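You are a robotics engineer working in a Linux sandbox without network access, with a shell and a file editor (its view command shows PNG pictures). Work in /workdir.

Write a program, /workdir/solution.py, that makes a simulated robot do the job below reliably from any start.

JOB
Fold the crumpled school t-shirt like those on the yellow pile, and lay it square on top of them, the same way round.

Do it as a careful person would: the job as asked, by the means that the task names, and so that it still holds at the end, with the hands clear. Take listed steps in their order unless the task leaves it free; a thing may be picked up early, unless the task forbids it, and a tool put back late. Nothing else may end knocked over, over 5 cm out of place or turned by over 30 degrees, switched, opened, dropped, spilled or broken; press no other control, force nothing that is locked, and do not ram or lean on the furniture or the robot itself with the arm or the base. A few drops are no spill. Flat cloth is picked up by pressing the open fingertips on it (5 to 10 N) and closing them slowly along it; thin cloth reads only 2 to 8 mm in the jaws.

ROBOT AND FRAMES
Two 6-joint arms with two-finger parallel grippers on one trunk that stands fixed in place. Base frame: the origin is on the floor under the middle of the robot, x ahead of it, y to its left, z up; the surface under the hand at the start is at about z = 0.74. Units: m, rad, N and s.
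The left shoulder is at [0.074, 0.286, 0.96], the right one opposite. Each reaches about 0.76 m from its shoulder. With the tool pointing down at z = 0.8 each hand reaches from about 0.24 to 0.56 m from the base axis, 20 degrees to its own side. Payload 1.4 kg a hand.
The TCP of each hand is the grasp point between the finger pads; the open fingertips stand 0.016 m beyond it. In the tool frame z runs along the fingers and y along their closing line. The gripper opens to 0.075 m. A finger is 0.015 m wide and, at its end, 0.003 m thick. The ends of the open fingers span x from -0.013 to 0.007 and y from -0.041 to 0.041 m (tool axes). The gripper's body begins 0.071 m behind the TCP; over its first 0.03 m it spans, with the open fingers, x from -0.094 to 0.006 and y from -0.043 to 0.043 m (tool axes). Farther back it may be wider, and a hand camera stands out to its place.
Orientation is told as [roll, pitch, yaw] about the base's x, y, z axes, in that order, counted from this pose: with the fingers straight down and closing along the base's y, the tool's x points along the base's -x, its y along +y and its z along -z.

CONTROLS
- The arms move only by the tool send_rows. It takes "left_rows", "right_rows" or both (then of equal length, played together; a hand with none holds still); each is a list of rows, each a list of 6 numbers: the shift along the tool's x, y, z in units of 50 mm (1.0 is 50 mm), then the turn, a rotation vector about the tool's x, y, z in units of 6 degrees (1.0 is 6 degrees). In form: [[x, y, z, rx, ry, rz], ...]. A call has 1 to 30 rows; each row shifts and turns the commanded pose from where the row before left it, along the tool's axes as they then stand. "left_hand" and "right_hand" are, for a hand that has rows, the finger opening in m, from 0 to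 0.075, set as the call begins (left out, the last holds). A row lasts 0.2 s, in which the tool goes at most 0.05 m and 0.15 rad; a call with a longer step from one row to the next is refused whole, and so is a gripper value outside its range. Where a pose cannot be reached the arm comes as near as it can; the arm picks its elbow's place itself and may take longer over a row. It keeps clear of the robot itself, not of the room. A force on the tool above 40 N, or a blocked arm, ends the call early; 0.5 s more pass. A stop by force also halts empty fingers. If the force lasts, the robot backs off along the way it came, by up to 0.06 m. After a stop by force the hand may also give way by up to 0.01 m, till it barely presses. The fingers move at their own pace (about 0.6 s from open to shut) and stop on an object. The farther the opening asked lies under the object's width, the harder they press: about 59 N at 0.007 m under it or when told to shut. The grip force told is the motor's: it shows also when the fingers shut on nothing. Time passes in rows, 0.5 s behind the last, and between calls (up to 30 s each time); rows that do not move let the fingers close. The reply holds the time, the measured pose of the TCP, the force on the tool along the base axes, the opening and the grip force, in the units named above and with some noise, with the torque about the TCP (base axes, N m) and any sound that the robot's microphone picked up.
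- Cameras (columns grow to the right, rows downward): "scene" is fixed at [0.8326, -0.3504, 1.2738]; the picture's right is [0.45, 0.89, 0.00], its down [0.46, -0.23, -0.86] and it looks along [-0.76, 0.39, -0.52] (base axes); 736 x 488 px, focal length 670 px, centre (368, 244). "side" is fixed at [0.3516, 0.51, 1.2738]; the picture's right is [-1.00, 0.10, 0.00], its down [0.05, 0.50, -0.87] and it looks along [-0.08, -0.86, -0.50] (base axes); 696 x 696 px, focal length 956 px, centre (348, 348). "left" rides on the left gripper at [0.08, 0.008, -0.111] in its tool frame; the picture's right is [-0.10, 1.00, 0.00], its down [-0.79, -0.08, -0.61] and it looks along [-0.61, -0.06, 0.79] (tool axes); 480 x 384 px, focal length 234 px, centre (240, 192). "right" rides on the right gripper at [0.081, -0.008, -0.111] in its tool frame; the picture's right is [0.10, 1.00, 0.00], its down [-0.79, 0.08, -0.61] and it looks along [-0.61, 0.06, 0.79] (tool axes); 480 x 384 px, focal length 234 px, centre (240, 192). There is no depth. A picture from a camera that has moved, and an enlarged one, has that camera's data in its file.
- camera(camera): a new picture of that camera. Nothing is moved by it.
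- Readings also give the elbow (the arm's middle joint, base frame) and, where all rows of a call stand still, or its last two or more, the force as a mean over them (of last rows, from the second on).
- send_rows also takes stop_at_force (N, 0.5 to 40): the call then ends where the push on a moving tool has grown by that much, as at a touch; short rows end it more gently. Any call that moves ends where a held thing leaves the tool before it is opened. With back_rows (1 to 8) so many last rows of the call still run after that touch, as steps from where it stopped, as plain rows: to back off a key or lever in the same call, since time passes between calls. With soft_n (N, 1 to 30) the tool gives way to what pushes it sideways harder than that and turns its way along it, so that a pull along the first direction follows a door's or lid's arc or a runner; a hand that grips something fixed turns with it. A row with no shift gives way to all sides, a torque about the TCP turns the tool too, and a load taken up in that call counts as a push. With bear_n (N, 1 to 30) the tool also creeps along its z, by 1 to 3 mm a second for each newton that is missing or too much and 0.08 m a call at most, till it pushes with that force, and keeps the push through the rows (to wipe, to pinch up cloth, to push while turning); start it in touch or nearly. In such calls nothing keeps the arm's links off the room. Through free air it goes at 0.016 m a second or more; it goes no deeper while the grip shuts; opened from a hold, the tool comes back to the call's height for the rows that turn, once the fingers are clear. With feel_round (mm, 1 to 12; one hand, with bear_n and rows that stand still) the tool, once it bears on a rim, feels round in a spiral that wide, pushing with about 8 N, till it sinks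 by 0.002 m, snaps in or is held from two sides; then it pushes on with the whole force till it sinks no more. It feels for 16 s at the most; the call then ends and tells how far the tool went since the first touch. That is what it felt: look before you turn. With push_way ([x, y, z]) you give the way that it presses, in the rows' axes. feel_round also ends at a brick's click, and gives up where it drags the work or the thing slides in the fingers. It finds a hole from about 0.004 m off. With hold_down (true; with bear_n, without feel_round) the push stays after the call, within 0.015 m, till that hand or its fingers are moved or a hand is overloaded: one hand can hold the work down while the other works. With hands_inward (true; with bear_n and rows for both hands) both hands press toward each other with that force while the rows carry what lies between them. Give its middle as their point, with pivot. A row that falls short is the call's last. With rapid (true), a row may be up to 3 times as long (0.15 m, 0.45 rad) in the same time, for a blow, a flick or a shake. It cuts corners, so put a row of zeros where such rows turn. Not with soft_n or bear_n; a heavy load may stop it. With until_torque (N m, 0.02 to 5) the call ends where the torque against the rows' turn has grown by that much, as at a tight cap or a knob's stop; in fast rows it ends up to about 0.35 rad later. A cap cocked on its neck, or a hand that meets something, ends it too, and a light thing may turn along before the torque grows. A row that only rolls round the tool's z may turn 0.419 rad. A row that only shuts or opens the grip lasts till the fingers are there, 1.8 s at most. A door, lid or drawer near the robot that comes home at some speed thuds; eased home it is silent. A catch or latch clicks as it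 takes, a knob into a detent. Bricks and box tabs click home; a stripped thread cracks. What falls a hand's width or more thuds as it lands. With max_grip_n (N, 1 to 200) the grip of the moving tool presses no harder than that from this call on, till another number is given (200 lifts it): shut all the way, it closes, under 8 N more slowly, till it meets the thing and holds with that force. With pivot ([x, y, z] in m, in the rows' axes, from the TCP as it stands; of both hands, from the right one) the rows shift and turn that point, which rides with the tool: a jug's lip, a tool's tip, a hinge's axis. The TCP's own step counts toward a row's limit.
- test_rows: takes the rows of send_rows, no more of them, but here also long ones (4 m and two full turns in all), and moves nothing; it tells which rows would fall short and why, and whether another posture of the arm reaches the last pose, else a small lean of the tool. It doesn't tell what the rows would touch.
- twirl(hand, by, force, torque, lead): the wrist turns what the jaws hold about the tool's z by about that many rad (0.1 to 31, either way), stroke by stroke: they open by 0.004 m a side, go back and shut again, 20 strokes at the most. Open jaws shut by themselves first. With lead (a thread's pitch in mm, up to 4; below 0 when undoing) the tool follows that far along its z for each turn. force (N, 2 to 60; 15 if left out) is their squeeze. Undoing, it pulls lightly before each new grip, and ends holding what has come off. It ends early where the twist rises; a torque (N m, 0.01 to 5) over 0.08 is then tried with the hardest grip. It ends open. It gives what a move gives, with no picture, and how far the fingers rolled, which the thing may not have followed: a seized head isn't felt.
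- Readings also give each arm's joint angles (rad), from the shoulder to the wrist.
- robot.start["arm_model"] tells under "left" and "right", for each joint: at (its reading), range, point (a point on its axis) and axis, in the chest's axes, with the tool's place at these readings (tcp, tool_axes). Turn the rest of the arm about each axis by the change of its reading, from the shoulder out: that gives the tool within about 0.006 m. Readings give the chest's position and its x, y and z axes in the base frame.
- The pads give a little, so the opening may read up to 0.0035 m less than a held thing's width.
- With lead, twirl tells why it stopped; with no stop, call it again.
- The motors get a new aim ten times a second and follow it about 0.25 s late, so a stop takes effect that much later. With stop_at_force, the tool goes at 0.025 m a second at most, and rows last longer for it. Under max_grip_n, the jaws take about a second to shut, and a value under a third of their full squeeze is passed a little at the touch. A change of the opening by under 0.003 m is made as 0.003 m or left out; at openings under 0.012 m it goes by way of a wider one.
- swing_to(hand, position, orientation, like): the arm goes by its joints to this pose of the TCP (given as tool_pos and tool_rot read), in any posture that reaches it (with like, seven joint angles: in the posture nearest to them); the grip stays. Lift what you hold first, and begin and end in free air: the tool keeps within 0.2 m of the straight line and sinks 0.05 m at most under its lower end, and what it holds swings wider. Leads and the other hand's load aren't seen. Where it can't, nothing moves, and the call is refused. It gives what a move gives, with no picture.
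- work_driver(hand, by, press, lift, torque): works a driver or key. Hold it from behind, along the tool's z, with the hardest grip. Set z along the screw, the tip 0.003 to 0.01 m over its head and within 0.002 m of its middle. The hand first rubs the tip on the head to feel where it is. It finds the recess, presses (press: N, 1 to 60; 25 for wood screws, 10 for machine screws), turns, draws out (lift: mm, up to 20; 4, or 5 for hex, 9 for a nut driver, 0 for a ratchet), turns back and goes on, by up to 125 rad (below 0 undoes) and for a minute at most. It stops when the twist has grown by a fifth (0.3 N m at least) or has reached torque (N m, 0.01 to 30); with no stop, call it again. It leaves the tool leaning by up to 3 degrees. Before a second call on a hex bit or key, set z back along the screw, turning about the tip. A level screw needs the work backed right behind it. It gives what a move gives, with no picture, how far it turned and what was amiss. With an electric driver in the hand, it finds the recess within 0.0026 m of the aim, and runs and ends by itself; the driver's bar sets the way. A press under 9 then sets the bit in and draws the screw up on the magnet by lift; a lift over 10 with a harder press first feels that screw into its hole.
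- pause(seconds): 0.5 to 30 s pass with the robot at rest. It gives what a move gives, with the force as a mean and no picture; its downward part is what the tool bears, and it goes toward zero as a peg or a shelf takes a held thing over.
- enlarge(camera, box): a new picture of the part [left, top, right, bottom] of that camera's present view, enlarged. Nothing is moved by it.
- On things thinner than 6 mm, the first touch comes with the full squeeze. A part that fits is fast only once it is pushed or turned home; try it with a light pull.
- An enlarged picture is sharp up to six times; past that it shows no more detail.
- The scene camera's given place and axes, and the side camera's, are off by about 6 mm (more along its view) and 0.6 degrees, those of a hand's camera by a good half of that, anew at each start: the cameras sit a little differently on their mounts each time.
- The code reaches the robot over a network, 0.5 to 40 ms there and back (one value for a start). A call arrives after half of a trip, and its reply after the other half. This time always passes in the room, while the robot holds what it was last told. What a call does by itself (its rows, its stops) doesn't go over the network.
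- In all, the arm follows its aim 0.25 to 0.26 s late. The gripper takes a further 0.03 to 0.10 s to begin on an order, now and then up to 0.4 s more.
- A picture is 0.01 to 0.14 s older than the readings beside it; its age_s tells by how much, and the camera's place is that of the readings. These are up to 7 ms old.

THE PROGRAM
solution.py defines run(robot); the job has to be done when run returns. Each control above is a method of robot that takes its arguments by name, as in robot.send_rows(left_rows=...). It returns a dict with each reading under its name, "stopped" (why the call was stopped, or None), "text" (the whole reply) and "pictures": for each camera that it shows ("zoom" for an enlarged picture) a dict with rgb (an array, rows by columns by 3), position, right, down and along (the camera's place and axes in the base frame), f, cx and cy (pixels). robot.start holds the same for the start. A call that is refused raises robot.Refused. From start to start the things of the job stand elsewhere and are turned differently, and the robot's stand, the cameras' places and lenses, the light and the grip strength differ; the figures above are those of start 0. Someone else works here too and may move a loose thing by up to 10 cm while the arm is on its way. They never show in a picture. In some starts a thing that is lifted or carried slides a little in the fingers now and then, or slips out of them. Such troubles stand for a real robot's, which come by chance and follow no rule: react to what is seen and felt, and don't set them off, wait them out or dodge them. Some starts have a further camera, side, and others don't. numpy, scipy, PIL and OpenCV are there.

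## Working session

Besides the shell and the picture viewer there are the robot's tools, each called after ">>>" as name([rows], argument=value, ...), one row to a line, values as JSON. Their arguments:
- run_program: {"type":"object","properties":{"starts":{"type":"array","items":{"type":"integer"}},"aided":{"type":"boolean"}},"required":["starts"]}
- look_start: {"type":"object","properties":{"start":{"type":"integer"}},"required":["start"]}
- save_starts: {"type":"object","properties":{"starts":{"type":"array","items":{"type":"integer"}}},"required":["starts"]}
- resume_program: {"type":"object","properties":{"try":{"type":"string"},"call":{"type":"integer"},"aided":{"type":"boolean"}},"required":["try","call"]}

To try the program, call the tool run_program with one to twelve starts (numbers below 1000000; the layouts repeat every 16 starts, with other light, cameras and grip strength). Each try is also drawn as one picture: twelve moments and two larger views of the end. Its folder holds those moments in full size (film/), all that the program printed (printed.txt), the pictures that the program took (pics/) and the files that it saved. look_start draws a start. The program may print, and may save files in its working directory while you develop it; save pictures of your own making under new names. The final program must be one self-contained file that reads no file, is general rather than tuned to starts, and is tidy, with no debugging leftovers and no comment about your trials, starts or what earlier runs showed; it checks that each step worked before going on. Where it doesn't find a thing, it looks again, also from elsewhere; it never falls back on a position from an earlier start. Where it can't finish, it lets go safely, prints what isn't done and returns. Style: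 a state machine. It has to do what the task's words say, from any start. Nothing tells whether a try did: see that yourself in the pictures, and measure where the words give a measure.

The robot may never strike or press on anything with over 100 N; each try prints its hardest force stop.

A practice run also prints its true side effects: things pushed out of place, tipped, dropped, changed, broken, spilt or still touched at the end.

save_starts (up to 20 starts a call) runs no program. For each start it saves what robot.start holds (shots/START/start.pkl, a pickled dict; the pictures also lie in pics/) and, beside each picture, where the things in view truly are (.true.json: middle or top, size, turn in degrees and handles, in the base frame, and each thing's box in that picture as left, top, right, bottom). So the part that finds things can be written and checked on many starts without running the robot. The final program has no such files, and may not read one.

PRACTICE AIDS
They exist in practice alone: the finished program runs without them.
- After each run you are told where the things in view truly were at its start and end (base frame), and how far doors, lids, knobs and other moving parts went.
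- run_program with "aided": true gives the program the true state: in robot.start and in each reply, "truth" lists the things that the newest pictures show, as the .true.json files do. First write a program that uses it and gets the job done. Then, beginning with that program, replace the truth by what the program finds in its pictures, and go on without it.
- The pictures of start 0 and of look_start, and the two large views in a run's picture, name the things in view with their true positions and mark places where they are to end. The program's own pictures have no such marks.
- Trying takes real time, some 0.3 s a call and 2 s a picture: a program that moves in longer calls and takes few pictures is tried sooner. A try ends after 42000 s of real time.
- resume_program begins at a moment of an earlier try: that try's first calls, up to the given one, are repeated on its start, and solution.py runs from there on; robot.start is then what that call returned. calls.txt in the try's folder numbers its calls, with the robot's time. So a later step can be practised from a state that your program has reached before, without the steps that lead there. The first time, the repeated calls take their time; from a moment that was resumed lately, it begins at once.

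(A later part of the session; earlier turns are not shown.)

```bash
cd /workdir; cat dev/src/30_move.py
```

```text
# ---------------------------------------------------------------- moving

# The radius of gyration of the folded shirt.
GYRATION = 0.08
# Openings of shut fingers: below the first they have lost the cloth, and above the second they have it safely.
EMPTY, FIRM = 0.0011, 0.0016
PARKED = {hand: np.array([0.25 * side, 0.0, 1.75, 1.35, 0.0, 0.0]) for hand, side in SIDE.items()}


class Setback(Exception):
    """A step did not work out; the job lets go and takes stock anew."""


class Hands:
    """Moves both arms along true fingertip poses and takes their pictures."""

    def __init__(self, robot):
        self.robot = robot
        self.arms = {hand: Arm(hand, robot.start) for hand in SIDE}
        self.lookouts, self.bundle, self.time = {}, None, 0.0

    def __getitem__(self, hand):
        return self.arms[hand]

    def send(self, aims, grip=None, touching=False, **options):
        """Play commanded poses, one a row, and check the hold; returns how many ran, up to one that fell short."""
        length = len(next(iter(aims.values()))[0])
        for first in range(0, length, 30):
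            call = dict(options)
            for hand, (places, axes) in aims.items():
                arm = self.arms[hand]
                p = np.r_[[arm.aim[0]], places[first:first + 30]]
                R = np.r_[[arm.aim[1]], axes[first:first + 30]]
                shifts = np.einsum('nji,nj->ni', R[:-1], np.diff(p, axis=0)) / 0.05
                turns = Rotation.from_matrix(np.swapaxes(R[:-1], 1, 2) @ R[1:]).as_rotvec() / np.radians(6)
                call[hand + '_rows'] = np.hstack([shifts, turns]).tolist()
                if grip and hand in grip:
                    call[hand + '_hand'] = float(grip[hand])
                    arm.holding &= grip[hand] == 0
            try:
                reply = self.robot.send_rows(**call)
            except self.robot.Refused as refusal:
                raise Setback('a move was refused: %s' % refusal)
            self.time = reply['time']
            for hand, (places, axes) in aims.items():
                self.arms[hand].aim = places[:first + 30][-1], axes[:first + 30][-1]
            for arm in self.arms.values():
                arm.note(reply)
            short = re.search(r'row (\d+)', ' '.join(note for name, note in reply.items() if 'out of reach' in name))
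            self.trace_call(call, reply)  # DEV
            if short or reply['stopped'] or first + 30 >= length:
                for hand in aims:
                    self._follow(self.arms[hand], bool(short or reply['stopped']), touching)
            for arm in self.arms.values():
                if arm.holding and arm.width < EMPTY:
                    arm.holding = False
                    raise Setback('the shirt slipped from the fingers')
            if reply['stopped']:
                raise Setback('a move was stopped: %s' % reply['stopped'])
            if short:
                return first + int(short[1])
        return length

    @staticmethod
    def _follow(arm, cut_short, touching):
        """Keep the commanded pose in step with the robot's, which a stop or a push shifts."""
        if touching and not cut_short:
            arm.unsure = True
            return
        share = 1.0 if cut_short or arm.unsure else 0.4
        lag = Rotation.from_matrix(arm.read[1] @ arm.aim[1].T).as_rotvec()
        arm.aim = arm.aim[0] + share * (arm.read[0] - arm.aim[0]), turn(share * lag) @ arm.aim[1]
        arm.unsure = cut_short

    def play(self, aims, step=0.048, swing=0.145, hold=0, skips=4, **options):
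        """Follow commanded poses, slower near full stretch; a few that fall short are skipped."""
        paths, costs = {}, []
        for hand, (places, axes) in aims.items():
            aim = self.arms[hand].aim
            paths[hand] = places, turns = np.r_[[aim[0]], places], Rotation.from_matrix(np.r_[[aim[1]], axes])
            bends = np.maximum(inverse(hand, places, turns.as_matrix())[0][:, 2] - FORE_BEND, 0.2)
            costs += [np.linalg.norm(np.diff(places, axis=0), axis=1) / step,
                      (turns[:-1].inv() * turns[1:]).magnitude() / swing, np.abs(np.diff(1 / bends)) / 0.3]
        clock = np.r_[0, np.cumsum(np.max(costs, 0) + 1e-6)]
        ticks = np.r_[np.linspace(0, clock[-1], int(np.ceil(clock[-1])) + 1)[1:], [clock[-1]] * hold]
        rows = {hand: (resampled(ticks, clock, places), Slerp(clock, turns)(ticks).as_matrix())
                for hand, (places, turns) in paths.items()}
        done = self.send(rows, **options)
        arrived = all(self.arms[hand].is_near(places[-1], axes[-1]) for hand, (places, axes) in rows.items())
        if done < len(ticks) - hold and not arrived:
            if not skips:
                raise Setback('a move fell short')
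            onwards = min(done + 1, len(ticks) - 1)
            self.play({hand: (places[onwards:], axes[onwards:]) for hand, (places, axes) in rows.items()},
                      step, swing, hold, skips - 1, **options)

    def glide(self, paths, **options):
        """Follow true fingertip poses."""
        self.play({hand: self.arms[hand].command(np.reshape(tips, (-1, 3)), np.reshape(axes, (-1, 3, 3)))
                   for hand, (tips, axes) in paths.items()}, **options)

    def stay(self, hands, rows=1, **options):
        aims = {hand: tuple(np.repeat(half[None], rows, 0) for half in self.arms[hand].aim) for hand in hands}
        self.send(aims, **options)

    def course(self, hand, points, turns, tilts, firm, other):
        """Fingertip poses through points, turned and tilted about as given; exactly so if firm is None."""
        pose = self.arms[hand].pose
        points = np.r_[[pose[0]], np.reshape(points, (-1, 3))]
        shares = np.linspace(0, 1, len(points))[1:]
        yaw, tilt = yaw_and_lean(pose[1])
        turns = np.r_[0, turns * shares if np.isscalar(turns) else turns]
        tilts = np.r_[[tilt], np.broadcast_to(tilts, (len(shares), 2))]
        marks = np.linspace(0, len(shares), 3 * len(shares) + 1)[1:]
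        path = resampled(marks, np.arange(len(points)), np.c_[points, turns, tilts])
        tips, yaws, tilts = path[:, :3], yaw + path[:, 3], path[:, 4:]
        if firm is None:
            return tips, posed(yaws, tilts)
        return tips, self.arms[hand].axes_along(pose[1], tips, yaws, tilts, firm, other)

    def carry(self, routes, turns=0.0, tilts=(0.0, 0.0), firm=0.3, leans=None, **options):
        """Take the fingertips through points; the tools turn, and tilt from their leans, as the reach allows."""
        paths, order = {}, list(routes)
        for hand in order + order[:-1]:
            other = self.arms[OTHER[hand]]
            body = None if other.hand in routes else other.balls
            if other.hand in paths:
                body = balls(other.hand, other.solve(*paths[other.hand])[0])
            wanted = tilts + leans[hand] if leans else tilts
            paths[hand] = self.course(hand, routes[hand], turns, wanted, firm, body)
        self.glide(paths, **options)

    def hang(self, goals, shares=(0.05, 0.35, 0.75, 1), rises=(0.25, 0.6, 0.9, 1)):
        """Lift the shirt with both hands to two places, never drawing them farther apart than at either end."""
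        tips = {hand: arm.tip for hand, arm in self.arms.items()}
        middle, line = (tips['left'] + tips['right']) / 2, (tips['left'] - tips['right'])[:2]
        new_middle, new_line = (goals['left'] + goals['right']) / 2, (goals['left'] - goals['right'])[:2]
        swing = wrap(bearing(new_line) - np.pi / 2) - wrap(bearing(line) - np.pi / 2)
        shares, rises = np.array(shares), np.array(rises)
        halves = (np.linalg.norm(line) * (1 - shares) + np.linalg.norm(new_line) * shares) / 2
        centres = middle[:2] + shares[:, None] * (new_middle - middle)[:2]
        offsets = halves[:, None] * heading(bearing(line) + shares * swing)
        self.carry({hand: at(centres + side * offsets, tips[hand][2] + rises * (goals[hand][2] - tips[hand][2]))
                    for hand, side in SIDE.items()}, swing * shares, firm=0.05)

    def lay_crease(self, routes, out, tilt=0.6, leans=None):
        """Bring a held crease down along routes, tilt it outwards, and leave it with a stroke that flattens it."""
        tilts = -out * np.minimum(np.linspace(0, tilt + 0.2, len(routes['left'])), tilt)[:, None]
        self.carry(routes, tilts=tilts, firm=6, leans=leans, step=0.04)
        self.stay(routes, grip={hand: 0.025 for hand in routes}, touching=True)
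        stroke = at(np.outer([0.02, 0.025], out), [0.012, 0.09])
        self.carry({hand: route[-1] + stroke for hand, route in routes.items()},
                   tilts=tilts[-1], firm=2, leans=leans, step=0.04)

    def stretch(self, longest):
        """Draw the hands apart step by step till the cloth holds them back; returns the length between them."""
        left, right = self.arms['left'], self.arms['right']
        line = unit(left.tip - right.tip)
        lag = 0.0
        while lag < 0.014 and np.linalg.norm(left.tip - right.tip) < longest:
            wider = {hand: self.arms[hand].pose[0] + 0.018 * side * line for hand, side in SIDE.items()}
            self.carry(wider, touching=True)
            lag = (left.aim[0] - left.read[0] - right.aim[0] + right.read[0]) @ line
        left.unsure = right.unsure = False
        return np.linalg.norm(left.tip - right.tip) - 0.3 * lag

    def travel(self, goals, **options):
        """Go by the joints to joint angles, on the shortest of several ways that keeps the arms clear."""
        now = {hand: arm.joints for hand, arm in self.arms.items()}
        last = {**now, **goals}
        free = [hand for hand in SIDE if not self.arms[hand].holding]
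        parked = {**now, **{hand: PARKED[hand] for hand in free}}

        def aside(posture, swing, lift):
            return {hand: q + np.array([swing * SIDE[hand], -lift, 0, lift / 2, 0, 0]) * (hand in free)
                    for hand, q in posture.items()}

        def legs(one, two):
            return [[two]] + [[{**one, hand: two[hand]}, two] for hand in SIDE]

        plans = legs(now, last) + [out + back for out in legs(now, parked) for back in legs(parked, last)]
        for detour in ((0.15, 0), (0.4, 0), (0, 0.25), (0.3, 0.25)):
            leave, come = aside(now, *detour), aside(last, *detour)
            plans += [[leave, last], [come, last], [leave, come, last]]
        aims = min((self._passage([now] + plan) for plan in plans), key=rating)[1]
        self.play({hand: aim for hand, aim in aims.items() if hand in goals or np.ptp(aim[0], axis=0).max() > 0.01},
                  step=0.07, swing=0.26, rapid=True, **options)

    def _passage(self, postures):
        """The cost of going through postures of both arms without sinking low, and the commanded poses on the way."""
        shares, aims, ways, faults = np.linspace(0, 1, 17)[:, None], {}, {}, 0
        for hand, arm in self.arms.items():
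            q = np.concatenate([one[hand] + shares * (two[hand] - one[hand])
                                for one, two in zip(postures, postures[1:])])
            places, axes = forward(hand, q)[:2]
            places[:, 2] = np.maximum(places[:, 2], min(places[0, 2], places[-1, 2], TABLE + 0.18))
            aims[hand], (ways[hand], inside) = (places[1:], axes[1:]), inverse(hand, places, axes)
            faults += shortfall(np.minimum(own_gap(hand, ways[hand], arm.relief), inside / 10), 0.002)
        gaps = gap_between(*(balls(hand, ways[hand]) for hand in SIDE))
        length = np.abs(np.diff(np.hstack(list(ways.values())), axis=0)).max(1).sum()
        return length + 1500 * (faults + shortfall(gaps, CLEARANCE)) + 100 * shortfall(gaps, 0.025), aims

    def stand_aside(self, hands):
        """Park empty hands high up before their own shoulders."""
        self.rise(hands)
        self.travel({hand: PARKED[hand] for hand in hands})

    def rise(self, hands, height=TABLE + 0.11, **options):
        """Lift hands straight out of the cloth."""
        low = [hand for hand in hands if self.arms[hand].pose[0][2] < height - 0.01]
        if low:
            self.carry({hand: at(self.arms[hand].pose[0], height) for hand in low}, **options)

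    def let_go(self, hands, opening=0.03):
        if hands:
            self.stay(hands, grip={hand: opening for hand in hands}, touching=True)
            self.rise(hands)

    def view(self, hand):
        view = View(hand, self.robot.camera(camera=hand)['pictures'][hand], self.arms)
        if self.arms[hand].white is not None:
            view.classify(self.arms[hand].white)
        return view

    def _lookouts(self, hand):
        """Many high postures of an arm, with the place and axes of its camera."""
        if hand not in self.lookouts:
            q = np.random.default_rng(0).uniform([-1.1, -0.5, 0.6, 0.9, -0.6, -1.95], [1.1, 0.9, 1.9, 1.46, 0.6, 1.95],
                                                 (9000, 6))
            p, R = forward(hand, q)[:2]
            good = (p[:, 2] > TABLE + 0.2) & (R[:, 2, 2] < -0.7) & (np.abs(p[:, 1]) < 0.66)
            good &= own_gap(hand, q, self.arms[hand].relief) > 0.02
            side = SIDE[hand]
            axes = np.array([[-0.1 * side, 0.995, 0], [-0.785, -0.079 * side, -0.615], [-0.612, -0.061 * side, 0.789]])
            self.lookouts[hand] = q[good], p[good] + R[good] @ HAND_CAMERA, axes @ np.swapaxes(R[good], 1, 2)
        return self.lookouts[hand]

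    def _best_lookout(self, hand, points, known, other, taken, focus):
        """The posture whose picture adds the most to what is known of these points, and shows all those in focus."""
        def gain(shown):
            return np.maximum(shown - known, 0).mean(1) + 0.3 * shown[:, focus].min(1, initial=1)

        q, places, axes = self._lookouts(hand)
        rays = points - places[:, None]
        local = rays @ np.swapaxes(axes, 1, 2)
        slopes = local[..., :2] / np.maximum(local[..., 2:], 1e-3) * [SIDE[hand], 1]
        cells = np.clip(slopes * 50 + 60, 0, 119).astype(int)
        clear = np.zeros((120, 120), np.uint8)
        clear[23:98, 13:108] = 1
        cv2.fillPoly(clear, [(GRIPPER_OUTLINE * 50 + 60).astype(np.int32)], 0)
        quality = grown(clear, -3)[cells[..., 1], cells[..., 0]] * (0.4 - 0.6 * unit(rays)[..., 2] ** 3)
        effort = np.abs(q - self.arms[hand].joints).max(1)
        for view in taken:
            effort += 10 * (np.linalg.norm(places - view.lens.position, axis=1) < 0.1)
        order = np.argsort(0.03 * effort - gain(quality))[:150]
        ways, room = unit(rays[order]), other - places[order, None]
        hidden = (np.linalg.norm(np.cross(ways[:, :, None], room[:, None]), axis=-1) < BALLS[:, 4] + 0.025).any(-1)
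        quality = quality[order] * ~hidden
        score = gain(quality) - 0.03 * effort[order]
        score += 10 * np.minimum(gap_between(balls(hand, q[order]), other) - 0.04, 0)
        return q[order[np.argmax(score)]], quality[np.argmax(score)]

    def look(self, points, hands=tuple(SIDE), rounds=3, least=1):
        """Views from empty hands that together show these points; if several are asked for, all show the middle."""
        self.rise(hands)
        known, views = np.zeros(len(points)), []
        focus = np.linalg.norm(points - points.mean(0), axis=1) < 0.08 * (least > 1)
        for _ in range(rounds):
            goals, expected = {}, known
            for hand in sorted(hands, key=lambda name: -SIDE[name] * points[:, 1].mean()):
                other = OTHER[hand]
                if other in goals:
                    body = balls(other, goals[other])
                elif other in hands:
                    body = balls(other, PARKED[other])
                else:
                    body = self.arms[other].balls
                goals[hand], quality = self._best_lookout(hand, points, 0.8 * expected, body, views, focus)
                expected = np.maximum(expected, quality)
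            self.travel(goals, grip={hand: OPEN for hand in hands}, hold=3)
            for view in map(self.view, hands):
                views.append(view)
                shown = ndimage.map_coordinates(view.clear, view.lens.project(points)[:, ::-1].T, order=0)
                known = np.maximum(known, shown * (0.4 - 0.6 * unit(points - view.lens.position)[:, 2] ** 3))
            if (known > 0.45).mean() >= 0.97 and len(views) >= least:
                break
        self.bundle.add(views)
        return views

    def pinch_poses(self, hand, spot, closing, slant, goal, turning, onwards, z):
        """Tool axes that reach a spot with level fingertips, best first; their joints (read, then true) and costs.

        The tool is to turn by so much on its way to a goal, or else to go onwards by a list of (shift, tilt).
        """
        yaws = np.radians(np.arange(0, 360, 15)) + bearing(closing)
        yaws, leans = (a.ravel() for a in np.meshgrid(yaws, np.radians(np.arange(-45, 46, 5))))
        R = posed(yaws, heading(yaws) * leans[:, None])
        cost = 1.5 * leans ** 2 + (wrap(yaws + np.pi / 2 - bearing(closing), np.pi) / slant) ** 2
        useful = (cost < 20) & (inverse(hand, at(spot, z + 0.05), R)[1] > -0.3)
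        R, cost = R[useful], cost[useful]
        shifts, tilts = map(np.array, zip((0 * UP, (0, 0)), (0.07 * UP, (0, 0)), *onwards))
        tips, axes = at(spot, z) + shifts, turn(at(-across(tilts), 0.0)) @ R[:, None]
        q, slack = self.arms[hand].solve(tips, axes)
        base = shoulder_axis(hand)[:2]
        roll = q[:, 0, 5] - turning + (0 if goal is None else bearing(goal[:2] - base) - bearing(spot - base))
        cost += (0.05 * (q[:, 0, 5] ** 2 + roll ** 2) + 5 * np.maximum(np.abs(roll) - 1.9, 0)
                 - 4 * np.clip(slack, -0.5, 0).sum(1))
        order = np.argsort(cost)
        order = order[slack[order, :2].min(1) > 0][:40]
        true = inverse(hand, tips - axes[order] @ FINGERTIP, axes[order])[0]
        return R[order], np.concatenate([q[order], true], 1), cost[order]

    def choose(self, grips, slant=0.6, goals=None, turning=0.0, onwards=(), z=TABLE):
        """The best (spot, tool axes) for one or both hands at their (spot, way inwards), and the cost."""
        poses = [self.pinch_poses(hand, spot, across(inward), slant, goals and goals[hand], turning, onwards, z)
                 for hand, (spot, inward) in grips.items()]
        axes, joints, costs = zip(*poses)
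        total = costs[0]
        if len(grips) > 1:
            one, two = grips
            gaps = gap_between(balls(one, joints[0][:, None]), balls(two, joints[1][None]))
            total = costs[0][:, None] + costs[1] + 120 * np.maximum(0.032 - gaps.min(-1), 0)
            total[gaps[..., :2].min(-1) < CLEARANCE] = np.inf
        if not np.isfinite(total).any():
            return None, np.inf
        picks = np.unravel_index(total.argmin(), total.shape)
        return {hand: (grips[hand][0], own[pick]) for hand, own, pick in zip(grips, axes, picks)}, total.min()

    def press(self, grasps, opening, force, z=TABLE, top=0.025):
        """Bring open fingertips over each (spot, axes), and press them on the cloth."""
        self.rise(list(grasps), z + 0.07)
        above = {hand: self.arms[hand].solve(at(spot, z + 0.07), R)[0] for hand, (spot, R) in grasps.items()}
        idle = [hand for hand in SIDE if hand not in grasps and not self.arms[hand].holding]
        if idle:
            above[idle[0]] = PARKED[idle[0]]
        self.travel(above, grip={hand: opening for hand in grasps})
        self.bear(grasps, force, z, top)

    def bear(self, grasps, force, z, top):
        """Come down from the top of the cloth to a height, and bear on it till the push shows."""
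        self.glide({hand: ([at(spot, z + top), at(spot, z + 0.004)], [R, R]) for hand, (spot, R) in grasps.items()},
                   step=0.025, touching=True)
        for _ in range(3):
            self.stay(grasps, 2, bear_n=force, touching=True)
            if min(self.arms[hand].push for hand in grasps) > 0.6 * force:
                break
        for hand in grasps:
            arm = self.arms[hand]
            arm.aim = at(arm.aim[0], arm.read[0][2] - 0.001 * force), arm.aim[1]

    def pinch(self, grasps, centre, opening=0.04, top=0.025, z=TABLE, least=FIRM):
        """Press open fingertips on the cloth and close them; a hand that gets too little tries again, farther in."""
        if grasps is None:
            raise Setback('the shirt is out of reach')
        self.press(grasps, opening, 6, z, top)
        for last in (False, True):
            self.stay(grasps, grip={hand: 0.0 for hand in grasps}, max_grip_n=50, touching=True)
            for hand in grasps:
                self.arms[hand].holding = self.arms[hand].width > (EMPTY if last else least)
            grasps = {hand: (spot + 0.007 * unit(centre - spot), R)
                      for hand, (spot, R) in grasps.items() if not self.arms[hand].holding}
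            if not grasps:
                return
            if last:
                raise Setback('the fingers shut on nothing')
            self.glide({hand: (at(spot, z + top), R) for hand, (spot, R) in grasps.items()}, hold=2,
                       grip={hand: opening for hand in grasps})
            self.bear(grasps, 9, z, top)

    def level_axes(self, hand, tips, turns, left):
        """Tool axes that keep both fingertips level through as many points as they can, turning so; and their cost.

        It costs what is given in left to stop at a point.
        """
        yaws = np.radians(np.arange(0, 360, 10))[:, None, None] + turns[:, None]
        leans = np.radians(np.arange(-48, 49, 4))
        R = posed(yaws + 0 * leans, heading(yaws) * leans[:, None])
        q, slack = self.arms[hand].solve(tips[:, None], R)
        slack[:, 0] = np.minimum(slack[:, 0], self.arms[hand].solve(tips[0] + 0.06 * UP, R[:, 0])[1])
        costs = np.where(slack > 0, 0.5 * leans ** 2 + 0.03 * q[..., 5] ** 2 + 2 * np.maximum(0.1 - slack, 0), np.inf)
        totals = np.maximum.accumulate(costs.min(2), 1) + left
        yaw, last = np.unravel_index(totals.argmin(), totals.shape)
        return R[yaw, np.arange(len(tips)), costs[yaw].argmin(1)][:last + 1], totals.min()

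    def shove(self, frames, z, force):
        """Press one open hand on the packet and slide it through frames; returns the last that the hand gets to."""
        turns, options = np.unwrap([frames[0].angle_to(frame) for frame in frames]), []
        left = np.linalg.norm([frames[-1].origin - frame.origin for frame in frames], axis=1)
        left += 0.1 * np.abs(turns[-1] - turns)
        shift = frames[0].local(frames[-1].origin)
        limits = (-0.065, -0.042), (0.05, 0.042)
        lever = np.clip(-GYRATION ** 2 * turns[-1] * across(shift) / (shift @ shift + 1e-5), *limits)
        for hand, offset in itertools.product(SIDE, (0, 0.02, 0.04, 0.06, 0.1)):
            hold = np.clip(lever + offset * unit(frames[-1].local(shoulder_axis(hand))), *limits)
            tips = at([frame.place(hold) for frame in frames], z)
            stops = 10 * left + (left > 0) + 2 * (left > 0.8 * left[0]) + offset * (3 + 60 * (left[0] - left))
            axes, cost = self.level_axes(hand, tips, turns, stops)
            options.append((cost, hand, tips[:len(axes)], axes))
        hand, tips, axes = min(options, key=rating)[1:]
        self.trace('shove', hand, len(tips), len(frames), np.r_[yaw_and_lean(axes[0])], np.r_[yaw_and_lean(axes[-1])], 'hold', frames[0].local(tips[0]), tips[-1], round(turns[-1], 2), shift)  # DEV
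        if len(tips) < 2:
            raise Setback('the folded shirt is out of reach')
        self.press({hand: (tips[0, :2], axes[0])}, OPEN, force, z, 0.035)
        sunk = self.arms[hand].pose[0][2] - z
        self.glide({hand: (tips[1:] + sunk * UP, axes[1:])}, step=0.03, swing=0.12, bear_n=force, touching=True)
        lag = np.clip(at(tips[-1] - self.arms[hand].tip, 0.0), -0.015, 0.015)
        self.glide({hand: (tips[-1] + sunk * UP + lag, axes[-1])}, bear_n=force, touching=True)
        self.rise([hand], z + 0.11, firm=2)
        return frames[len(tips) - 1]


def shortfall(gaps, wanted):
    """By how much the gaps on a way fall below what is wanted, and below those at its ends."""
    return max(min(wanted, gaps[0], gaps[-1]) - gaps.min(), 0)


def yaw_and_lean(R):
    """The yaw and lean from which posed gives these tool axes."""
    lean = unit(R[:2, 2]) * np.arctan2(np.linalg.norm(R[:2, 2]), -R[2, 2])
    return bearing(-(turn(at(across(lean), 0.0)) @ R)[:, 0]), lean
```

```bash
cd /workdir; cat dev/exp2.py; cat dev/devhooks.py | head -120; ls runs/030_start54; ls runs | grep 030
```

```text
def run(robot): devhooks.drive(globals(),robot,setbacks=5,minutes=155,limit=150)
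import time, pickle, os, numpy as np, cv2
from PIL import Image
np.set_printoptions(precision=3, suppress=True, linewidth=220)
class Link:
    """counts calls, keeps the newest truth"""
    def __init__(s, robot, n=0):
        s.boxes={}; s.robot=robot; s.start=robot.start; s.Refused=robot.Refused; s.n=n; s.truth=None; s.last=None; s.t=robot.start.get('time',0); s.t0=time.time()
    def __getattr__(s,name):
        if name.startswith('__'): raise AttributeError(name)
        f=getattr(s.robot,name)
        def g(**k):
            t=time.time(); r=f(**k); s.n+=1; s.last=r if 'left_tool_pos' in r else s.last; s.real=time.time()-t
            s.dt=r.get('time',s.t)-s.t; s.t=r.get('time',s.t)
            for x in r.get('truth') or []:
                if 'neck' in x: s.truth=x
                elif x.get('name','').startswith('folded'): s.boxes[round(x['centre'][2],2)]=x['centre'][:2]+[x['yaw']]
            return r
        return g
def log(*a):
    with open('log.txt','a') as f: print(*a,file=f)
def trace(self,*a):
    r=getattr(self,'robot',None) or self.hands.robot
    log(f'[{r.n} {r.t:.0f}s {time.time()-r.t0:.0f}]',*a)
def trace_call(self,call,reply):
    r=self.robot
    notes=[(k,v) for k,v in reply.items() if isinstance(v,str) and k!='text']
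    s=' | '.join(f"{h[0]} n{len(call[h+'_rows'])} tip{self.arms[h].tip} lag{((self.arms[h].read[0]-self.arms[h].aim[0])*1000).round(0)} F{reply[h+'_force']} w{reply[h+'_width']}" for h in ('left','right') if h+'_rows' in call)
    log(f'   {r.n} {r.t:.1f}s dt{r.dt:.1f} real{r.real:.0f}',s,[k for k in call if not k.endswith('_rows')],notes or '')
def picture(chart,marks=(),mask=None,lines=()):
    im=np.clip(chart.colour*215,0,255).astype('u1'); g=chart.grid
    im=np.ascontiguousarray(im)
    m=chart.cloth if mask is None else mask
    cs=cv2.findContours(m.astype('u1'),cv2.RETR_LIST,cv2.CHAIN_APPROX_NONE)[0]
    cv2.drawContours(im,cs,-1,(255,255,255),1)
    for L,c in lines: cv2.polylines(im,[np.round(g.index(L)[:,::-1]).astype('i4')],True,c,1)
    for p,c in marks: cv2.circle(im,tuple(int(v) for v in g.index(p)[::-1]),3,c,-1)
    return np.ascontiguousarray(im[::-1,::-1])
def keep(self,name,chart,marks=(),mask=None,lines=()):
    r=self.hands.robot; marks=[(p,(255,0,255)) for p in marks]; t=r.truth
    if t:
        marks+=[(p,c) for p,c in zip(t['own_corners']+[t['neck']],[(255,0,0),(255,90,0),(0,0,255),(0,160,255),(0,0,0)])]
        trace(self,name,'truth',t['own_corners'],t['neck'],t['lies_open'],t['top_z'],r.boxes)
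    im=picture(chart,marks,mask,lines)
    cv2.putText(im,f'{os.path.basename(os.getcwd()).split("start")[-1]}:{r.n} {name}',(3,13),0,0.45,(0,255,0),1)
    Image.fromarray(im).save(f'm{r.n:04d}_{name}.png')
    views=[w.lens.__dict__|{'rgb':w.rgb,'clear':np.packbits(w.clear),'white':self.hands[w.lens.hand].white} for w in chart.views]
    if views: pickle.dump(dict(views=views,low=chart.grid.low,shape=chart.grid.shape,cell=chart.grid.cell,truth=t),open(f'm{r.n:04d}_{name}.pkl','wb'))
def snap(self,name):
    """enlarged views of the fixed cameras round the low hands"""
    r=self.hands.robot; tips=np.array([a.tip for a in self.hands.arms.values() if a.holding] or [np.r_[self.cloth.centre,0.76]]); c3=tips.mean(0); c3[2]=(c3[2]+0.74)/2
    for c in ('scene','side'):
        try:
            p=r.camera(camera=c)['pictures'][c]; im=np.asarray(p['rgb']); d=c3-np.array(p['position']); z=d@p['along']
            u,v,h=p['cx']+p['f']*(d@p['right'])/z,p['cy']+p['f']*(d@p['down'])/z,p['f']*0.27/z
            box=[int(max(u-h,0)),int(max(v-h*0.75,0)),int(min(u+h,im.shape[1])),int(min(v+h*0.75,im.shape[0]))]
            Image.fromarray(im).crop(box).resize((640,480),Image.LANCZOS).save(f's{r.n:04d}_{name}_{c}.jpg')
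        except Exception as e: log('snap',e)
def zoom(self,name,c3,half=0.17):
    r=self.hands.robot; p=r.camera(camera='scene')['pictures']['scene']; im=np.asarray(p['rgb']); d=np.array(c3)-np.array(p['position']); z=d@p['along']
    u,v,h=p['cx']+p['f']*(d@p['right'])/z,p['cy']+p['f']*(d@p['down'])/z,p['f']*half/z
    try:
        q=r.enlarge(camera='scene',box=[int(max(u-h,0)),int(max(v-h*0.75,0)),int(min(u+h,im.shape[1])),int(min(v+h*0.75,im.shape[0]))])['pictures']['zoom']
        Image.fromarray(np.asarray(q['rgb'])).resize((640,480),Image.LANCZOS).save(f's{r.n:04d}_{name}_scene.jpg')
    except Exception as e: log('zoom',e)
def install(ns):
    ns['Job'].zoom=zoom
    ns['Job'].snap=snap
    ns['Hands'].trace=trace; ns['Hands'].trace_call=trace_call; ns['Job'].trace=trace; ns['Job'].keep=keep
import glob, traceback, zlib, io
LATE=('take_stock','second_side','roll','stage','stack','square_up')
def load(ns,f):
    class U(pickle.Unpickler):
        def find_class(s,m,n): return ns[n] if n in ns and m not in('numpy','builtins','collections') and isinstance(ns[n],type) else super().find_class(m,n)
    job,name,n,truth=U(io.BytesIO(zlib.decompress(open(f,'rb').read()))).load()
    if job.cloth:
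        for v in job.cloth.chart.views+list(getattr(job,'views',[])): v.classify(job.hands[v.lens.hand].white)
    return job,name,n,truth
def drive(ns, robot, first=None, limit=90, setbacks=3, minutes=999, stop=(), prep=None, late=25):
    """runs the state machine, pickling the job before each state; picks a pickle up again when resumed"""
    link=Link(robot); job=None
    if robot.start.get('time',0)>0.01:
        for f in sorted(glob.glob('/workdir/runs/*/state_*.key'),reverse=True):
            k=pickle.load(open(f,'rb'))
            if abs(k['time']-robot.start['time'])<0.6 and all(np.allclose(k[h],robot.start.get(h+'_tool_pos',k[h]),atol=0.002) for h in('left','right')):
                job,name,link.n,link.truth=load(ns,f[:-4]+'.z'); job.hands.robot=link; log('resumed',f,robot.start['time']); break
        if job is None: print('no state'); return
    else: job=ns['Job'](link); name='survey'
    if prep: first=prep(job) or first
    state=getattr(job,first or name); n=0; seen=[]
    while state and n<limit and not (n and state.__name__ in stop):
        used=(time.time()-link.t0)/60
        if used>minutes+(late if state.__name__ in LATE else 0): break
        n+=1; trace(job,'STATE',state.__name__); seen.append(state.__name__)
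        try: dump(ns,job,state.__name__,link)
        except Exception: log(traceback.format_exc())
        try: state=state()
        except (ns['Setback'],ValueError,IndexError,TypeError) as e:
            if not isinstance(e,ns['Setback']): log(traceback.format_exc())
            setbacks-=1; trace(job,'SETBACK',state.__name__,e); seen.append('!'); state=job.recover
            if setbacks<0: break
        except Exception:
            log(traceback.format_exc()); print(traceback.format_exc()[-300:]); break
    dump(ns,job,state.__name__ if state else 'end',link)
    if state is None:
        try: job.finish(); zoom(job,'end',np.r_[job.pile.origin,job.pile.top])
        except Exception: log(traceback.format_exc())
    trace(job,'END',state and state.__name__,job.undone); log('PATH',' '.join(x for x in seen if x!='take_stock')); print(state and state.__name__,job.undone); return job
def dump(ns,job,name,link):
    if not link.last: return
    import sys,types,copy,copyreg
    mod=ns['__name__']; old=sys.modules.get(mod); fake=types.ModuleType(mod); fake.__dict__.update(ns); sys.modules[mod]=fake
    r=job.hands.robot; job.hands.robot=None; lo=job.hands.lookouts; job.hands.lookouts={}
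    class P(pickle.Pickler):
        def reducer_override(s,o):
            if type(o).__name__=='View': return (copyreg.__newobj__,(type(o),),{k:o.__dict__[k] for k in('lens','rgb','clear')})
            if type(o).__name__=='Grid': return (ns['Grid'],(o.low,o.low+(np.array(o.shape)-0.5)*o.cell,o.cell))
            return NotImplemented
    try:
        b=io.BytesIO(); P(b).dump((job,name,link.n,link.truth)); open(f'state_{link.n:04d}_{name}.z','wb').write(zlib.compress(b.getvalue(),1))
        pickle.dump({'time':link.last['time'],**{h:link.last[h+'_tool_pos'] for h in('left','right')}},open(f'state_{link.n:04d}_{name}.key','wb'))
calls.txt
film.png
log.txt
m0027_survey.pkl
m0027_survey.png
m0030_stock.pkl
m0030_stock.png
m0040_trail.pkl
m0040_trail.png
m0052_trail.pkl
m0052_trail.png
m0069_stock.pkl
m0069_stock.png
m0084_stock.pkl
m0084_stock.png
m0101_stock.pkl
m0101_stock.png
m0113_stock.pkl
m0113_stock.png
m0127_first.pkl
m0127_first.png
m0138_packet.pkl
m0138_packet.png
m0156_packet.pkl
m0156_packet.png
m0167_packet.pkl
m0167_packet.png
m0177_packet.pkl
m0177_packet.png
m0190_stacked.pkl
m0190_stacked.png
m0202_stacked.pkl
m0202_stacked.png
printed.txt
s0205_end_scene.jpg
solution.py
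state_0030_take_stock.key
state_0030_take_stock.z
state_0030_take_tip.key
state_0030_take_tip.z
state_0034_start_afresh.key
state_0034_start_afresh.z
state_0034_trail.key
state_0034_trail.z
state_0046_trail.key
state_0046_trail.z
state_0056_try_span.key
state_0056_try_span.z
state_0060_lay_down.key
state_0060_lay_down.z
state_0069_take_hem.key
state_0069_take_hem.z
state_0069_take_stock.key
state_0069_take_stock.z
state_0073_lay_flat.key
state_0073_lay_flat.z
state_0084_take_stock.key
state_0084_take_stock.z
state_0084_turn_over.key
state_0084_turn_over.z
state_0088_spread.key
state_0088_spread.z
state_0092_lay_down.key
state_0092_lay_down.z
state_0101_take_hem.key
state_0101_take_hem.z
state_0101_take_stock.key
state_0101_take_stock.z
state_0106_lay_flat.key
state_0106_lay_flat.z
state_0113_first_side.key
state_0113_first_side.z
state_0113_take_stock.key
state_0113_take_stock.z
state_0127_second_side.key
state_0127_second_side.z
state_0127_take_stock.key
state_0127_take_stock.z
state_0138_roll.key
state_0138_roll.z
state_0138_take_stock.key
state_0138_take_stock.z
state_0156_stage.key
state_0156_stage.z
state_0156_take_stock.key
state_0156_take_stock.z
state_0167_stage.key
state_0167_stage.z
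state_0167_take_stock.key
state_0167_take_stock.z
state_0177_stack.key
state_0177_stack.z
state_0177_stage.key
state_0177_stage.z
state_0177_take_stock.key
state_0177_take_stock.z
state_0184_square_up.key
state_0184_square_up.z
state_0196_square_up.key
state_0196_square_up.z
state_0202_end.key
state_0202_end.z
030_start48
030_start49
030_start50
030_start51
030_start53
030_start54
030_start55
030_start56
030_start57
030_start58
030_start59
030_start60
```

```bash
cd /workdir; cat dev/src/25_scene.py; cat dev/src/40_shirt.py
```

```text
# ---------------------------------------------------------------- the table and the pile

# The gap between the pile and the folded shirt that waits to be drawn onto it.
BERTH_GAP = 0.032


def find_table(views, agreed):
    """Cells of the table's top, and those among them on which nothing but cloth lies."""
    votes = weight = 0
    for view in views:
        quality = view.quality(ROOM)
        votes = votes + quality * view.flat(view.cloth | view.pale & (view.light > 0.6), ROOM)
        weight = weight + quality
    labels, count = ndimage.label(grown(grown(votes > 0.55 * weight + 0.01, -4), 4))
    hits = np.bincount(ROOM.sample(labels, agreed, 0).astype(int), minlength=count + 2)
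    bare = labels == 1 + np.argmax(hits[1:])
    table = ROOM.fill(cv2.convexHull(ROOM.outline(bare).astype(np.float32))[:, 0])
    return table, bare


def find_room(table, bare, cloth):
    """The free part of the table, bare or under the shirt, within reach and clear of other things; and those things."""
    free = bare | grown(cloth, 17) & table
    things = grown(grown(table & ~free & (shelf_distance(ROOM.xy) > 0.06), -10), 10)
    near = np.min([np.linalg.norm(ROOM.xy - shoulder_axis(hand)[:2], axis=-1) for hand in SIDE], 0) < 0.77
    return grown(grown(free, 5), -5) & near & ~grown(things, 22), things


def depth_in(mask, grid):
    """How far each cell lies inside a mask; below zero outside it."""
    return grid.cell * (ndimage.distance_transform_edt(mask) - ndimage.distance_transform_edt(~mask))


class Frame:
    """A place and a direction on the table; its coordinates run along that way and to the left of it."""

    def __init__(self, origin, way):
        self.origin, self.way = np.array(origin, float), unit(way)

    @property
    def axes(self):
        return np.array([self.way, across(self.way)])

    def place(self, local):
        return self.origin + np.asarray(local) @ self.axes

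    def above(self, local):
        """Points in the air from two coordinates and a height over the table."""
        local = np.asarray(local, float)
        return at(self.place(local[..., :2]), TABLE + local[..., 2])

    def routes(self, plan):
        return {hand: self.above(points) for hand, points in plan.items()}

    def local(self, xy):
        return (np.asarray(xy)[..., :2] - self.origin) @ self.axes.T

    def moved(self, shift, angle=0.0):
        """A copy that is shifted along its own axes and turned."""
        other = copy.copy(self)
        other.origin, other.way = self.place(shift), heading(bearing(self.way) + angle)
        return other

    def angle_to(self, other):
        return wrap(bearing(other.way) - bearing(self.way))


def box(along, sideways):
    """The corners of a rectangle between two limits each way."""
    return np.array([(along[i], sideways[j]) for i, j in ((0, 0), (0, 1), (1, 1), (1, 0))], float)


def beaded(corners, step=0.01):
    """Evenly spaced points along a chain of corners."""
    corners = np.asarray(corners, float)
    lengths = np.r_[0, np.cumsum(np.linalg.norm(np.diff(corners, axis=0), axis=1))]
    return resampled(np.arange(0, lengths[-1], step), lengths, corners)


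def spread_over(grid, mask, count=90):
    """About so many table points, evenly spread over a mask."""
    step = max(1, int(np.sqrt(mask.sum() / count)))
    return at(grid.xy[::step, ::step][mask[::step, ::step]], TABLE)


def points_in(polygon, margin=0.03):
    return spread_over(ROOM, grown(ROOM.fill(polygon), margin / ROOM.cell))


def find_sites(room, footprint, effort, angles):
    """For each angle, the (cost, frame) in which a footprint lies on the free table at the least effort; best first.

    The effort is told by a function; it is given one that turns the hands' local points into places in many frames.
    """
    origins = ROOM.xy[::5, ::5][(room[::5, ::5] > 0) & (ROOM.xy[::5, ::5, 0] < 0.75)]
    footprint, sites = beaded(np.r_[footprint, footprint[:1]], 0.05), []
    footprint = np.r_[footprint, (footprint[::3] + footprint.mean(0)) / 2]
    for angle in angles:
        frame = Frame((0, 0), heading(angle))
        margins = ROOM.sample(room, origins[:, None] + frame.place(footprint), 0)
        costs = (8 * np.maximum(0.008 - margins, 0) + 0.03 * np.maximum(0.04 - margins, 0)).sum(1)
        costs += effort(lambda plan: {hand: at(origins, 0.0)[:, None] + route
                                      for hand, route in frame.routes(plan).items()})
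        sites.append((costs.min(), Frame(origins[costs.argmin()], frame.way)))
    return sorted(sites, key=rating)


def rating(option):
    return option[0]


def uncrossed(plan):
    """The angles of a frame in which the left hand ends its route to the left of the right one."""
    return np.radians(np.arange(10, 171, 10)) - bearing(plan['left'][-1] - plan['right'][-1])


def abreast(profile, span):
    """Routes for both hands side by side, from a list of (way travelled, height); the left hand is at half the span."""
    return {hand: np.insert(np.array(profile, float), 1, side * span / 2, 1) for hand, side in SIDE.items()}


def find_badge(views, near, within=0.08):
    """Where the lines of sight to the badge meet near a point, or None if no view shows it whole."""
    grid, weight = around(near, within + 0.03), 0.04
    normal, pull, count = weight * np.outer(UP, UP), weight * near[2] * UP, 0
    for view in views:
        labels = ndimage.label(grown(grown(view.flat(view.badge, grid, near[2]) > 0.5, -3), 3))[0]
        spots = [labels == label for label in np.unique(labels)[1:]]
        spots = [(np.linalg.norm(grid.xy[spot].mean(0) - near[:2]), spot)
                 for spot in spots if spot.sum() * grid.cell ** 2 > 0.0005]
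        miss, spot = min(spots, key=rating, default=(np.inf, None))
        if miss < within and view.quality(grid, near[2])[grown(spot, 2)].min() > 0.15:
            way = unit(at(grid.xy[spot].mean(0), near[2]) - view.lens.position)
            sideways = np.eye(3) - np.outer(way, way)
            normal, pull, count = normal + sideways, pull + sideways @ view.lens.position, count + 1
    return np.linalg.solve(normal, pull) if count else None


class Packet(Frame):
    """Folded cloth seen from above: the rectangle round its middle, with the way along its length to the collar."""

    def __init__(self, grid, mask, badge, top):
        cells, outline = grid.xy[mask], grid.outline(mask)
        chords = (np.roll(outline, 30, 0) - outline) @ (1, 1j)
        ways = heading(np.angle((chords ** 4 / (np.abs(chords) ** 3 + 1e-12)).sum()) / 4 + np.array([0, np.pi / 2]))
        low, high = np.percentile(cells @ ways.T, [2, 98], axis=0)
        super().__init__((low + high) / 2 @ ways, ways[np.argmax(high - low)])
        self.width, self.length = np.sort(high - low) / 0.96
        self.top = top
        self.fullness = len(cells) * grid.cell ** 2 / (self.length * self.width)
        self.overhang = (np.abs(self.local(outline)) - (self.length / 2, self.width / 2)).max()
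        self.badge = None
        if badge is not None:
            self.way *= 1 if (self.local(badge)[0] < 0) == (self.length < 0.32) else -1
            self.badge = self.local(badge)

    def corners(self, margin=0.0):
        return self.place(box(*np.outer([self.length / 2 + margin, self.width / 2 + margin], [-1, 1])))

    def block(self, bottom=TABLE, margin=0.0):
        return np.r_[at(self.corners(margin), bottom), at(self.corners(margin), self.top + margin)]


def find_stack(views, near):
    """The stack with a badge on top near a point, measured without its sides; None if there is no such thing."""
    badge = find_badge(views, near, 0.14)
    if badge is None:
        return None
    grid = around(badge, 0.26)
    chart = Map(views, grid, badge[2] - 0.004)
    chart.cloth &= Map(views, grid, TABLE + 0.008).cloth
    for blob in chart.blobs():
        if grid.sample(blob, badge[None])[0] > 0.5:
            return Packet(grid, blob, badge, badge[2])
    return None


def cloth_patches(views, table):
    chart = Map(views, ROOM, TABLE + 0.02)
    chart.cloth &= table
    return chart.blobs(0.015)


def find_pile(views, table):
    """The fullest rectangle with a badge on top among the patches of cloth."""
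    stacks = [find_stack(views, at(ROOM.xy[blob].mean(0), TABLE + 0.04)) for blob in cloth_patches(views, table)]
    stacks = [stack for stack in stacks if stack and stack.fullness > 0.9]
    return max(stacks, key=lambda stack: stack.fullness, default=None)


def locate_on_pile(views, pile, packet, badge):
    """The pile and the packet on it, placed to fit the cloth and the badge in the views; and the share they miss."""
    packet = copy.copy(packet)
    packet.origin, packet.way, packet.top = badge[:2], pile.way, pile.top + 0.01
    zones = [view.clear & view.cover([pile.block(TABLE, 0.12)]) for view in views]
    area = sum((view.clear & view.cover([pile.block()])).sum() for view in views)

    def both(change):
        return pile.moved(change[:2], 7 * change[2]), packet.moved(change[3:5], 7 * change[5]).moved(-packet.badge)

    def missed(below, above):
        return sum(((view.cover([below.block(), above.block(pile.top)]) != view.cloth) & zone).sum()
                   for view, zone in zip(views, zones)) / area

    def misfit(change):
        return missed(*both(change)) + 3 * np.abs(change[:3]).sum() + change[3:] ** 2 @ (500, 500, 5)

    change = np.zeros(6)
    for step in np.repeat([0.02, 0.01, 0.005, 0.0025], 4):
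        change = min(change + step * np.r_[np.zeros((1, 6)), np.eye(6), -np.eye(6)], key=misfit)
    return *both(change), missed(*both(change))


def beyond(shift, angle):
    """A shift and a turn, each made longer by the slack that soft cloth takes up before it follows."""
    return shift + unit(shift) * min(np.linalg.norm(shift), 0.008), angle + np.clip(angle, -0.08, 0.08)


def find_berth(pile, packet):
    """Where the packet is to wait, its fold to the pile: beyond the collar, or off a corner if that is too far."""
    base = shoulder_axis(nearer_hand(pile.origin))[:2]
    fold, side = pile.moved((pile.length / 2 + BERTH_GAP, 0)), np.sign(pile.local(base)[1])
    if np.linalg.norm(fold.origin - base) > 0.68:
        fold = pile.moved((pile.length / 2 + 0.011, side * (pile.width / 2 + 0.04)), side * np.pi / 4)
    return fold.moved((packet.length / 2, 0))


def way_round(pile, packet, berth):
    """Frames that take the packet round the pile to its berth."""
    shares, start, end = np.linspace(0, 1, 13), pile.local(packet.origin), pile.local(berth.origin)
    shift, angle = beyond(end - start, packet.angle_to(berth))
    line, askew = start + shares[:, None] * shift, angle * np.minimum(1.4 * shares, 1) - packet.angle_to(berth)
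    keep_out = np.array([(pile.length + packet.length) / 2 + BERTH_GAP, pile.width + 0.07])
    keep_out = keep_out * (np.abs(end) / keep_out).max() + np.outer(np.minimum(0.07 * np.abs(askew), 0.035), (1, 0))
    line[1:] /= np.minimum((np.abs(line) / keep_out).max(1), 1)[1:, None]
    return [pile.moved(*step) for step in zip(line, pile.angle_to(berth) + askew)]

# ---------------------------------------------------------------- the shirt


class Cloth:
    """The shirt as it lies: its cells, its outline, and how pointed each place of the outline is."""

    def __init__(self, chart, mask):
        self.chart, self.grid, self.mask = chart, chart.grid, mask
        self.outline = self.grid.outline(mask)
        self.centre = self.grid.xy[mask].mean(0)
        self.area = mask.sum() * self.grid.cell ** 2
        kernel = disc(0.035 / self.grid.cell).astype(np.float32)
        layers = cv2.filter2D(at(self.grid.xy, 1.0) * mask[..., None], -1, kernel / kernel.sum())
        sums = layers[tuple(np.round(self.grid.index(self.outline)).astype(int).T)]
        self.bluntness = sums[:, 2]
        self.inward = unit(sums[:, :2] / sums[:, 2:] - self.outline)
        smooth = ndimage.gaussian_filter1d(self.bluntness, 2, mode='wrap')
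        self.corners = np.flatnonzero((smooth < 0.4) & (smooth == ndimage.minimum_filter1d(smooth, 31, mode='wrap')))

    def badge(self, height):
        """Where the badge shows on the cloth, which is about so thick; None if it does not."""
        spots = grown(grown(self.chart.badge & self.mask, -4), 4)
        if not spots.any():
            return None
        rough = at(np.median(self.grid.xy[spots], 0), TABLE + height)
        exact = find_badge(self.chart.views, rough)
        return rough if exact is None else exact

    def grip_at(self, index, depth=0.018):
        """The spot just inside a place of the outline, and the way inwards from there."""
        return self.outline[index] + depth * self.inward[index], self.inward[index]

    def tip_towards(self, way, near=None, within=0.09):
        """The place of the outline that lies farthest along a way, among those near a point."""
        score = self.outline @ unit(way) - 0.03 * self.bluntness
        if near is not None:
            score -= 3 * np.maximum(np.linalg.norm(self.outline - near, axis=1) - within, 0)
        return np.argmax(score)

    def edge(self, first, last):
        """The shorter stretch of the outline from one of its places to another."""
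        steps = int(wrap(last - first, len(self.outline)))
        return self.outline.take(first + np.sign(steps) * np.arange(abs(steps) + 1), 0, mode='wrap')

    def notch(self, first, last):
        """The depth of the hollow in the outline within a sleeve's length of one place, on the way to another."""
        edge = self.edge(first, last).astype(np.float32)
        hull = cv2.convexHull(np.r_[edge, [self.centre]].astype(np.float32))
        near = edge[np.linalg.norm(edge - edge[0], axis=1) < 0.15]
        return max(cv2.pointPolygonTest(hull, point.tolist(), True) for point in near)

    def held_corners(self, ends):
        """The places of the outline at which the shirt was let go, near two points."""
        back = unit(ends.mean(0) - self.centre)
        return [self.tip_towards(unit(end - other) + 0.5 * back, end, 0.05) for end, other in (ends, ends[::-1])]

    def find_hem(self, held):
        """The frame of the hem, if it shows as a straight edge between corners, one of them not held and no cuff."""
        def free(corner):
            plain = all(self.notch(corner, corner + step) < 0.04 for step in (-110, 110))
            return plain and all(np.linalg.norm(self.outline[corner] - self.outline[other]) > 0.07 for other in held)

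        options = [(0.03, None)]
        for pair in itertools.combinations(self.corners, 2):
            edge = self.edge(*pair)
            half = np.linalg.norm(edge[-1] - edge[0]) / 2
            frame = Frame((edge[0] + edge[-1]) / 2, across(edge[-1] - edge[0]))
            if 0.12 < half < 0.168 and any(self.bluntness[corner] < 0.33 and free(corner) for corner in pair):
                frame.way *= np.sign(frame.local(self.centre)[0])
                along, sideways = frame.local(edge).T
                behind = self.grid.sample(self.mask, frame.place(beaded([(0.07, -half), (0.07, half)]))).mean()
                bend = np.ptp(along[np.abs(sideways) < half - 0.025])
                options.append((bend + 0.4 * abs(half - HEM[1]) + 0.03 * (1 - behind), frame))
        return min(options, key=rating)[1]

    def likely_sleeves(self, held):
        """A corner that hung low and the held one that is its mate: a sleeve's armpit faces away from its mate."""
        line, options = Frame(self.outline[held[0]], across(np.subtract(*self.outline[held]))), []
        for corner, (end, other) in itertools.product(self.corners, (held, held[::-1])):
            apart, beside = np.linalg.norm(self.outline[[end, other]] - self.outline[corner], axis=1)
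            if min(apart, beside) > 0.1:
                score = min(self.notch(corner, other), 0.04) - self.notch(corner, end) - 0.2 * self.bluntness[corner]
                options.append((-score - 0.2 * apart - 0.1 * abs(line.local(self.outline[corner])[0]), (corner, end)))
        return min(options, key=rating, default=(0, None))[1]


# The flat shirt: how far each corner lies from the hem and from the middle line.
HEM, ARMPIT, CUFF, SLEEVE = np.array([(0, 0.155), (0.255, 0.157), (0.248, 0.203), (0.332, 0.246)])
SHOULDER, COLLAR, NECK = np.array([(0.382, 0.14), (0.425, 0.05), (0.413, 0)])
HALF_SHIRT = np.array([HEM, ARMPIT, CUFF, SLEEVE, SHOULDER, COLLAR, NECK])
SHIRT = np.r_[HALF_SHIRT, HALF_SHIRT[-2::-1] * [1, -1]]
# Its outline with the sleeves curled in a little: flat, with the collar flopped over, and with its right side beneath.
FLAT, BODY, HALF_FOLDED = (np.clip(beaded(np.r_[SHIRT, SHIRT[:1]]), (0, right), (top, 0.23))
                           for top, right in ((1, -0.23), (0.35, -0.23), (1, -0.09)))
# The points of that outline that keep their places: the hem, the sides, the shoulders and the collar.
RIM = FLAT[(FLAT[:, 0] < 0.21) | (FLAT[:, 0] > 0.38)]
LOWER = RIM[:, 0] < 0.3


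def match(cloth, pattern):
    """How much a pattern and the cloth can have in common, up to one, and the frame in which they do."""
    grid, patch = around(cloth.centre, 0.5, 0.008), around((0, 0), 0.32, 0.008)
    mask, options = cloth.grid.sample(cloth.mask, grid.xy), []
    for angle in np.radians(np.arange(0, 360, 5)):
        frame = Frame(-0.2 * heading(angle), heading(angle))
        inside = blur(patch.fill(frame.place(pattern)), 1) > 0.68
        common = cv2.matchTemplate(mask, inside.astype(np.float32), cv2.TM_CCORR)
        corner = grid.place(np.unravel_index(common.argmax(), common.shape))
        share = common.max() / (inside.sum() + mask.sum() - common.max())
        options.append((share, Frame(corner - patch.low + frame.origin, frame.way)))
    return max(options, key=rating)


def settle(frame, cloth, points):
    """The frame adjusted so that points of the pattern lie on the cloth's outline, and how far each stays outside."""
    depth = -depth_in(cloth.mask, cloth.grid)

    def moved(change):
        return Frame(frame.origin + change[:2], heading(bearing(frame.way) + change[2] / 0.2))

    def misses(change):
        return cloth.grid.sample(depth, moved(change[:3] * 0.01).place(points))

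    found = np.zeros(3)
    for scale in (0.03, 0.015):
        found = optimize.least_squares(misses, found, lambda x: optimize.approx_fprime(x, misses, 0.2),
                                       loss='cauchy', f_scale=scale).x
    return moved(found * 0.01), misses(found)
```

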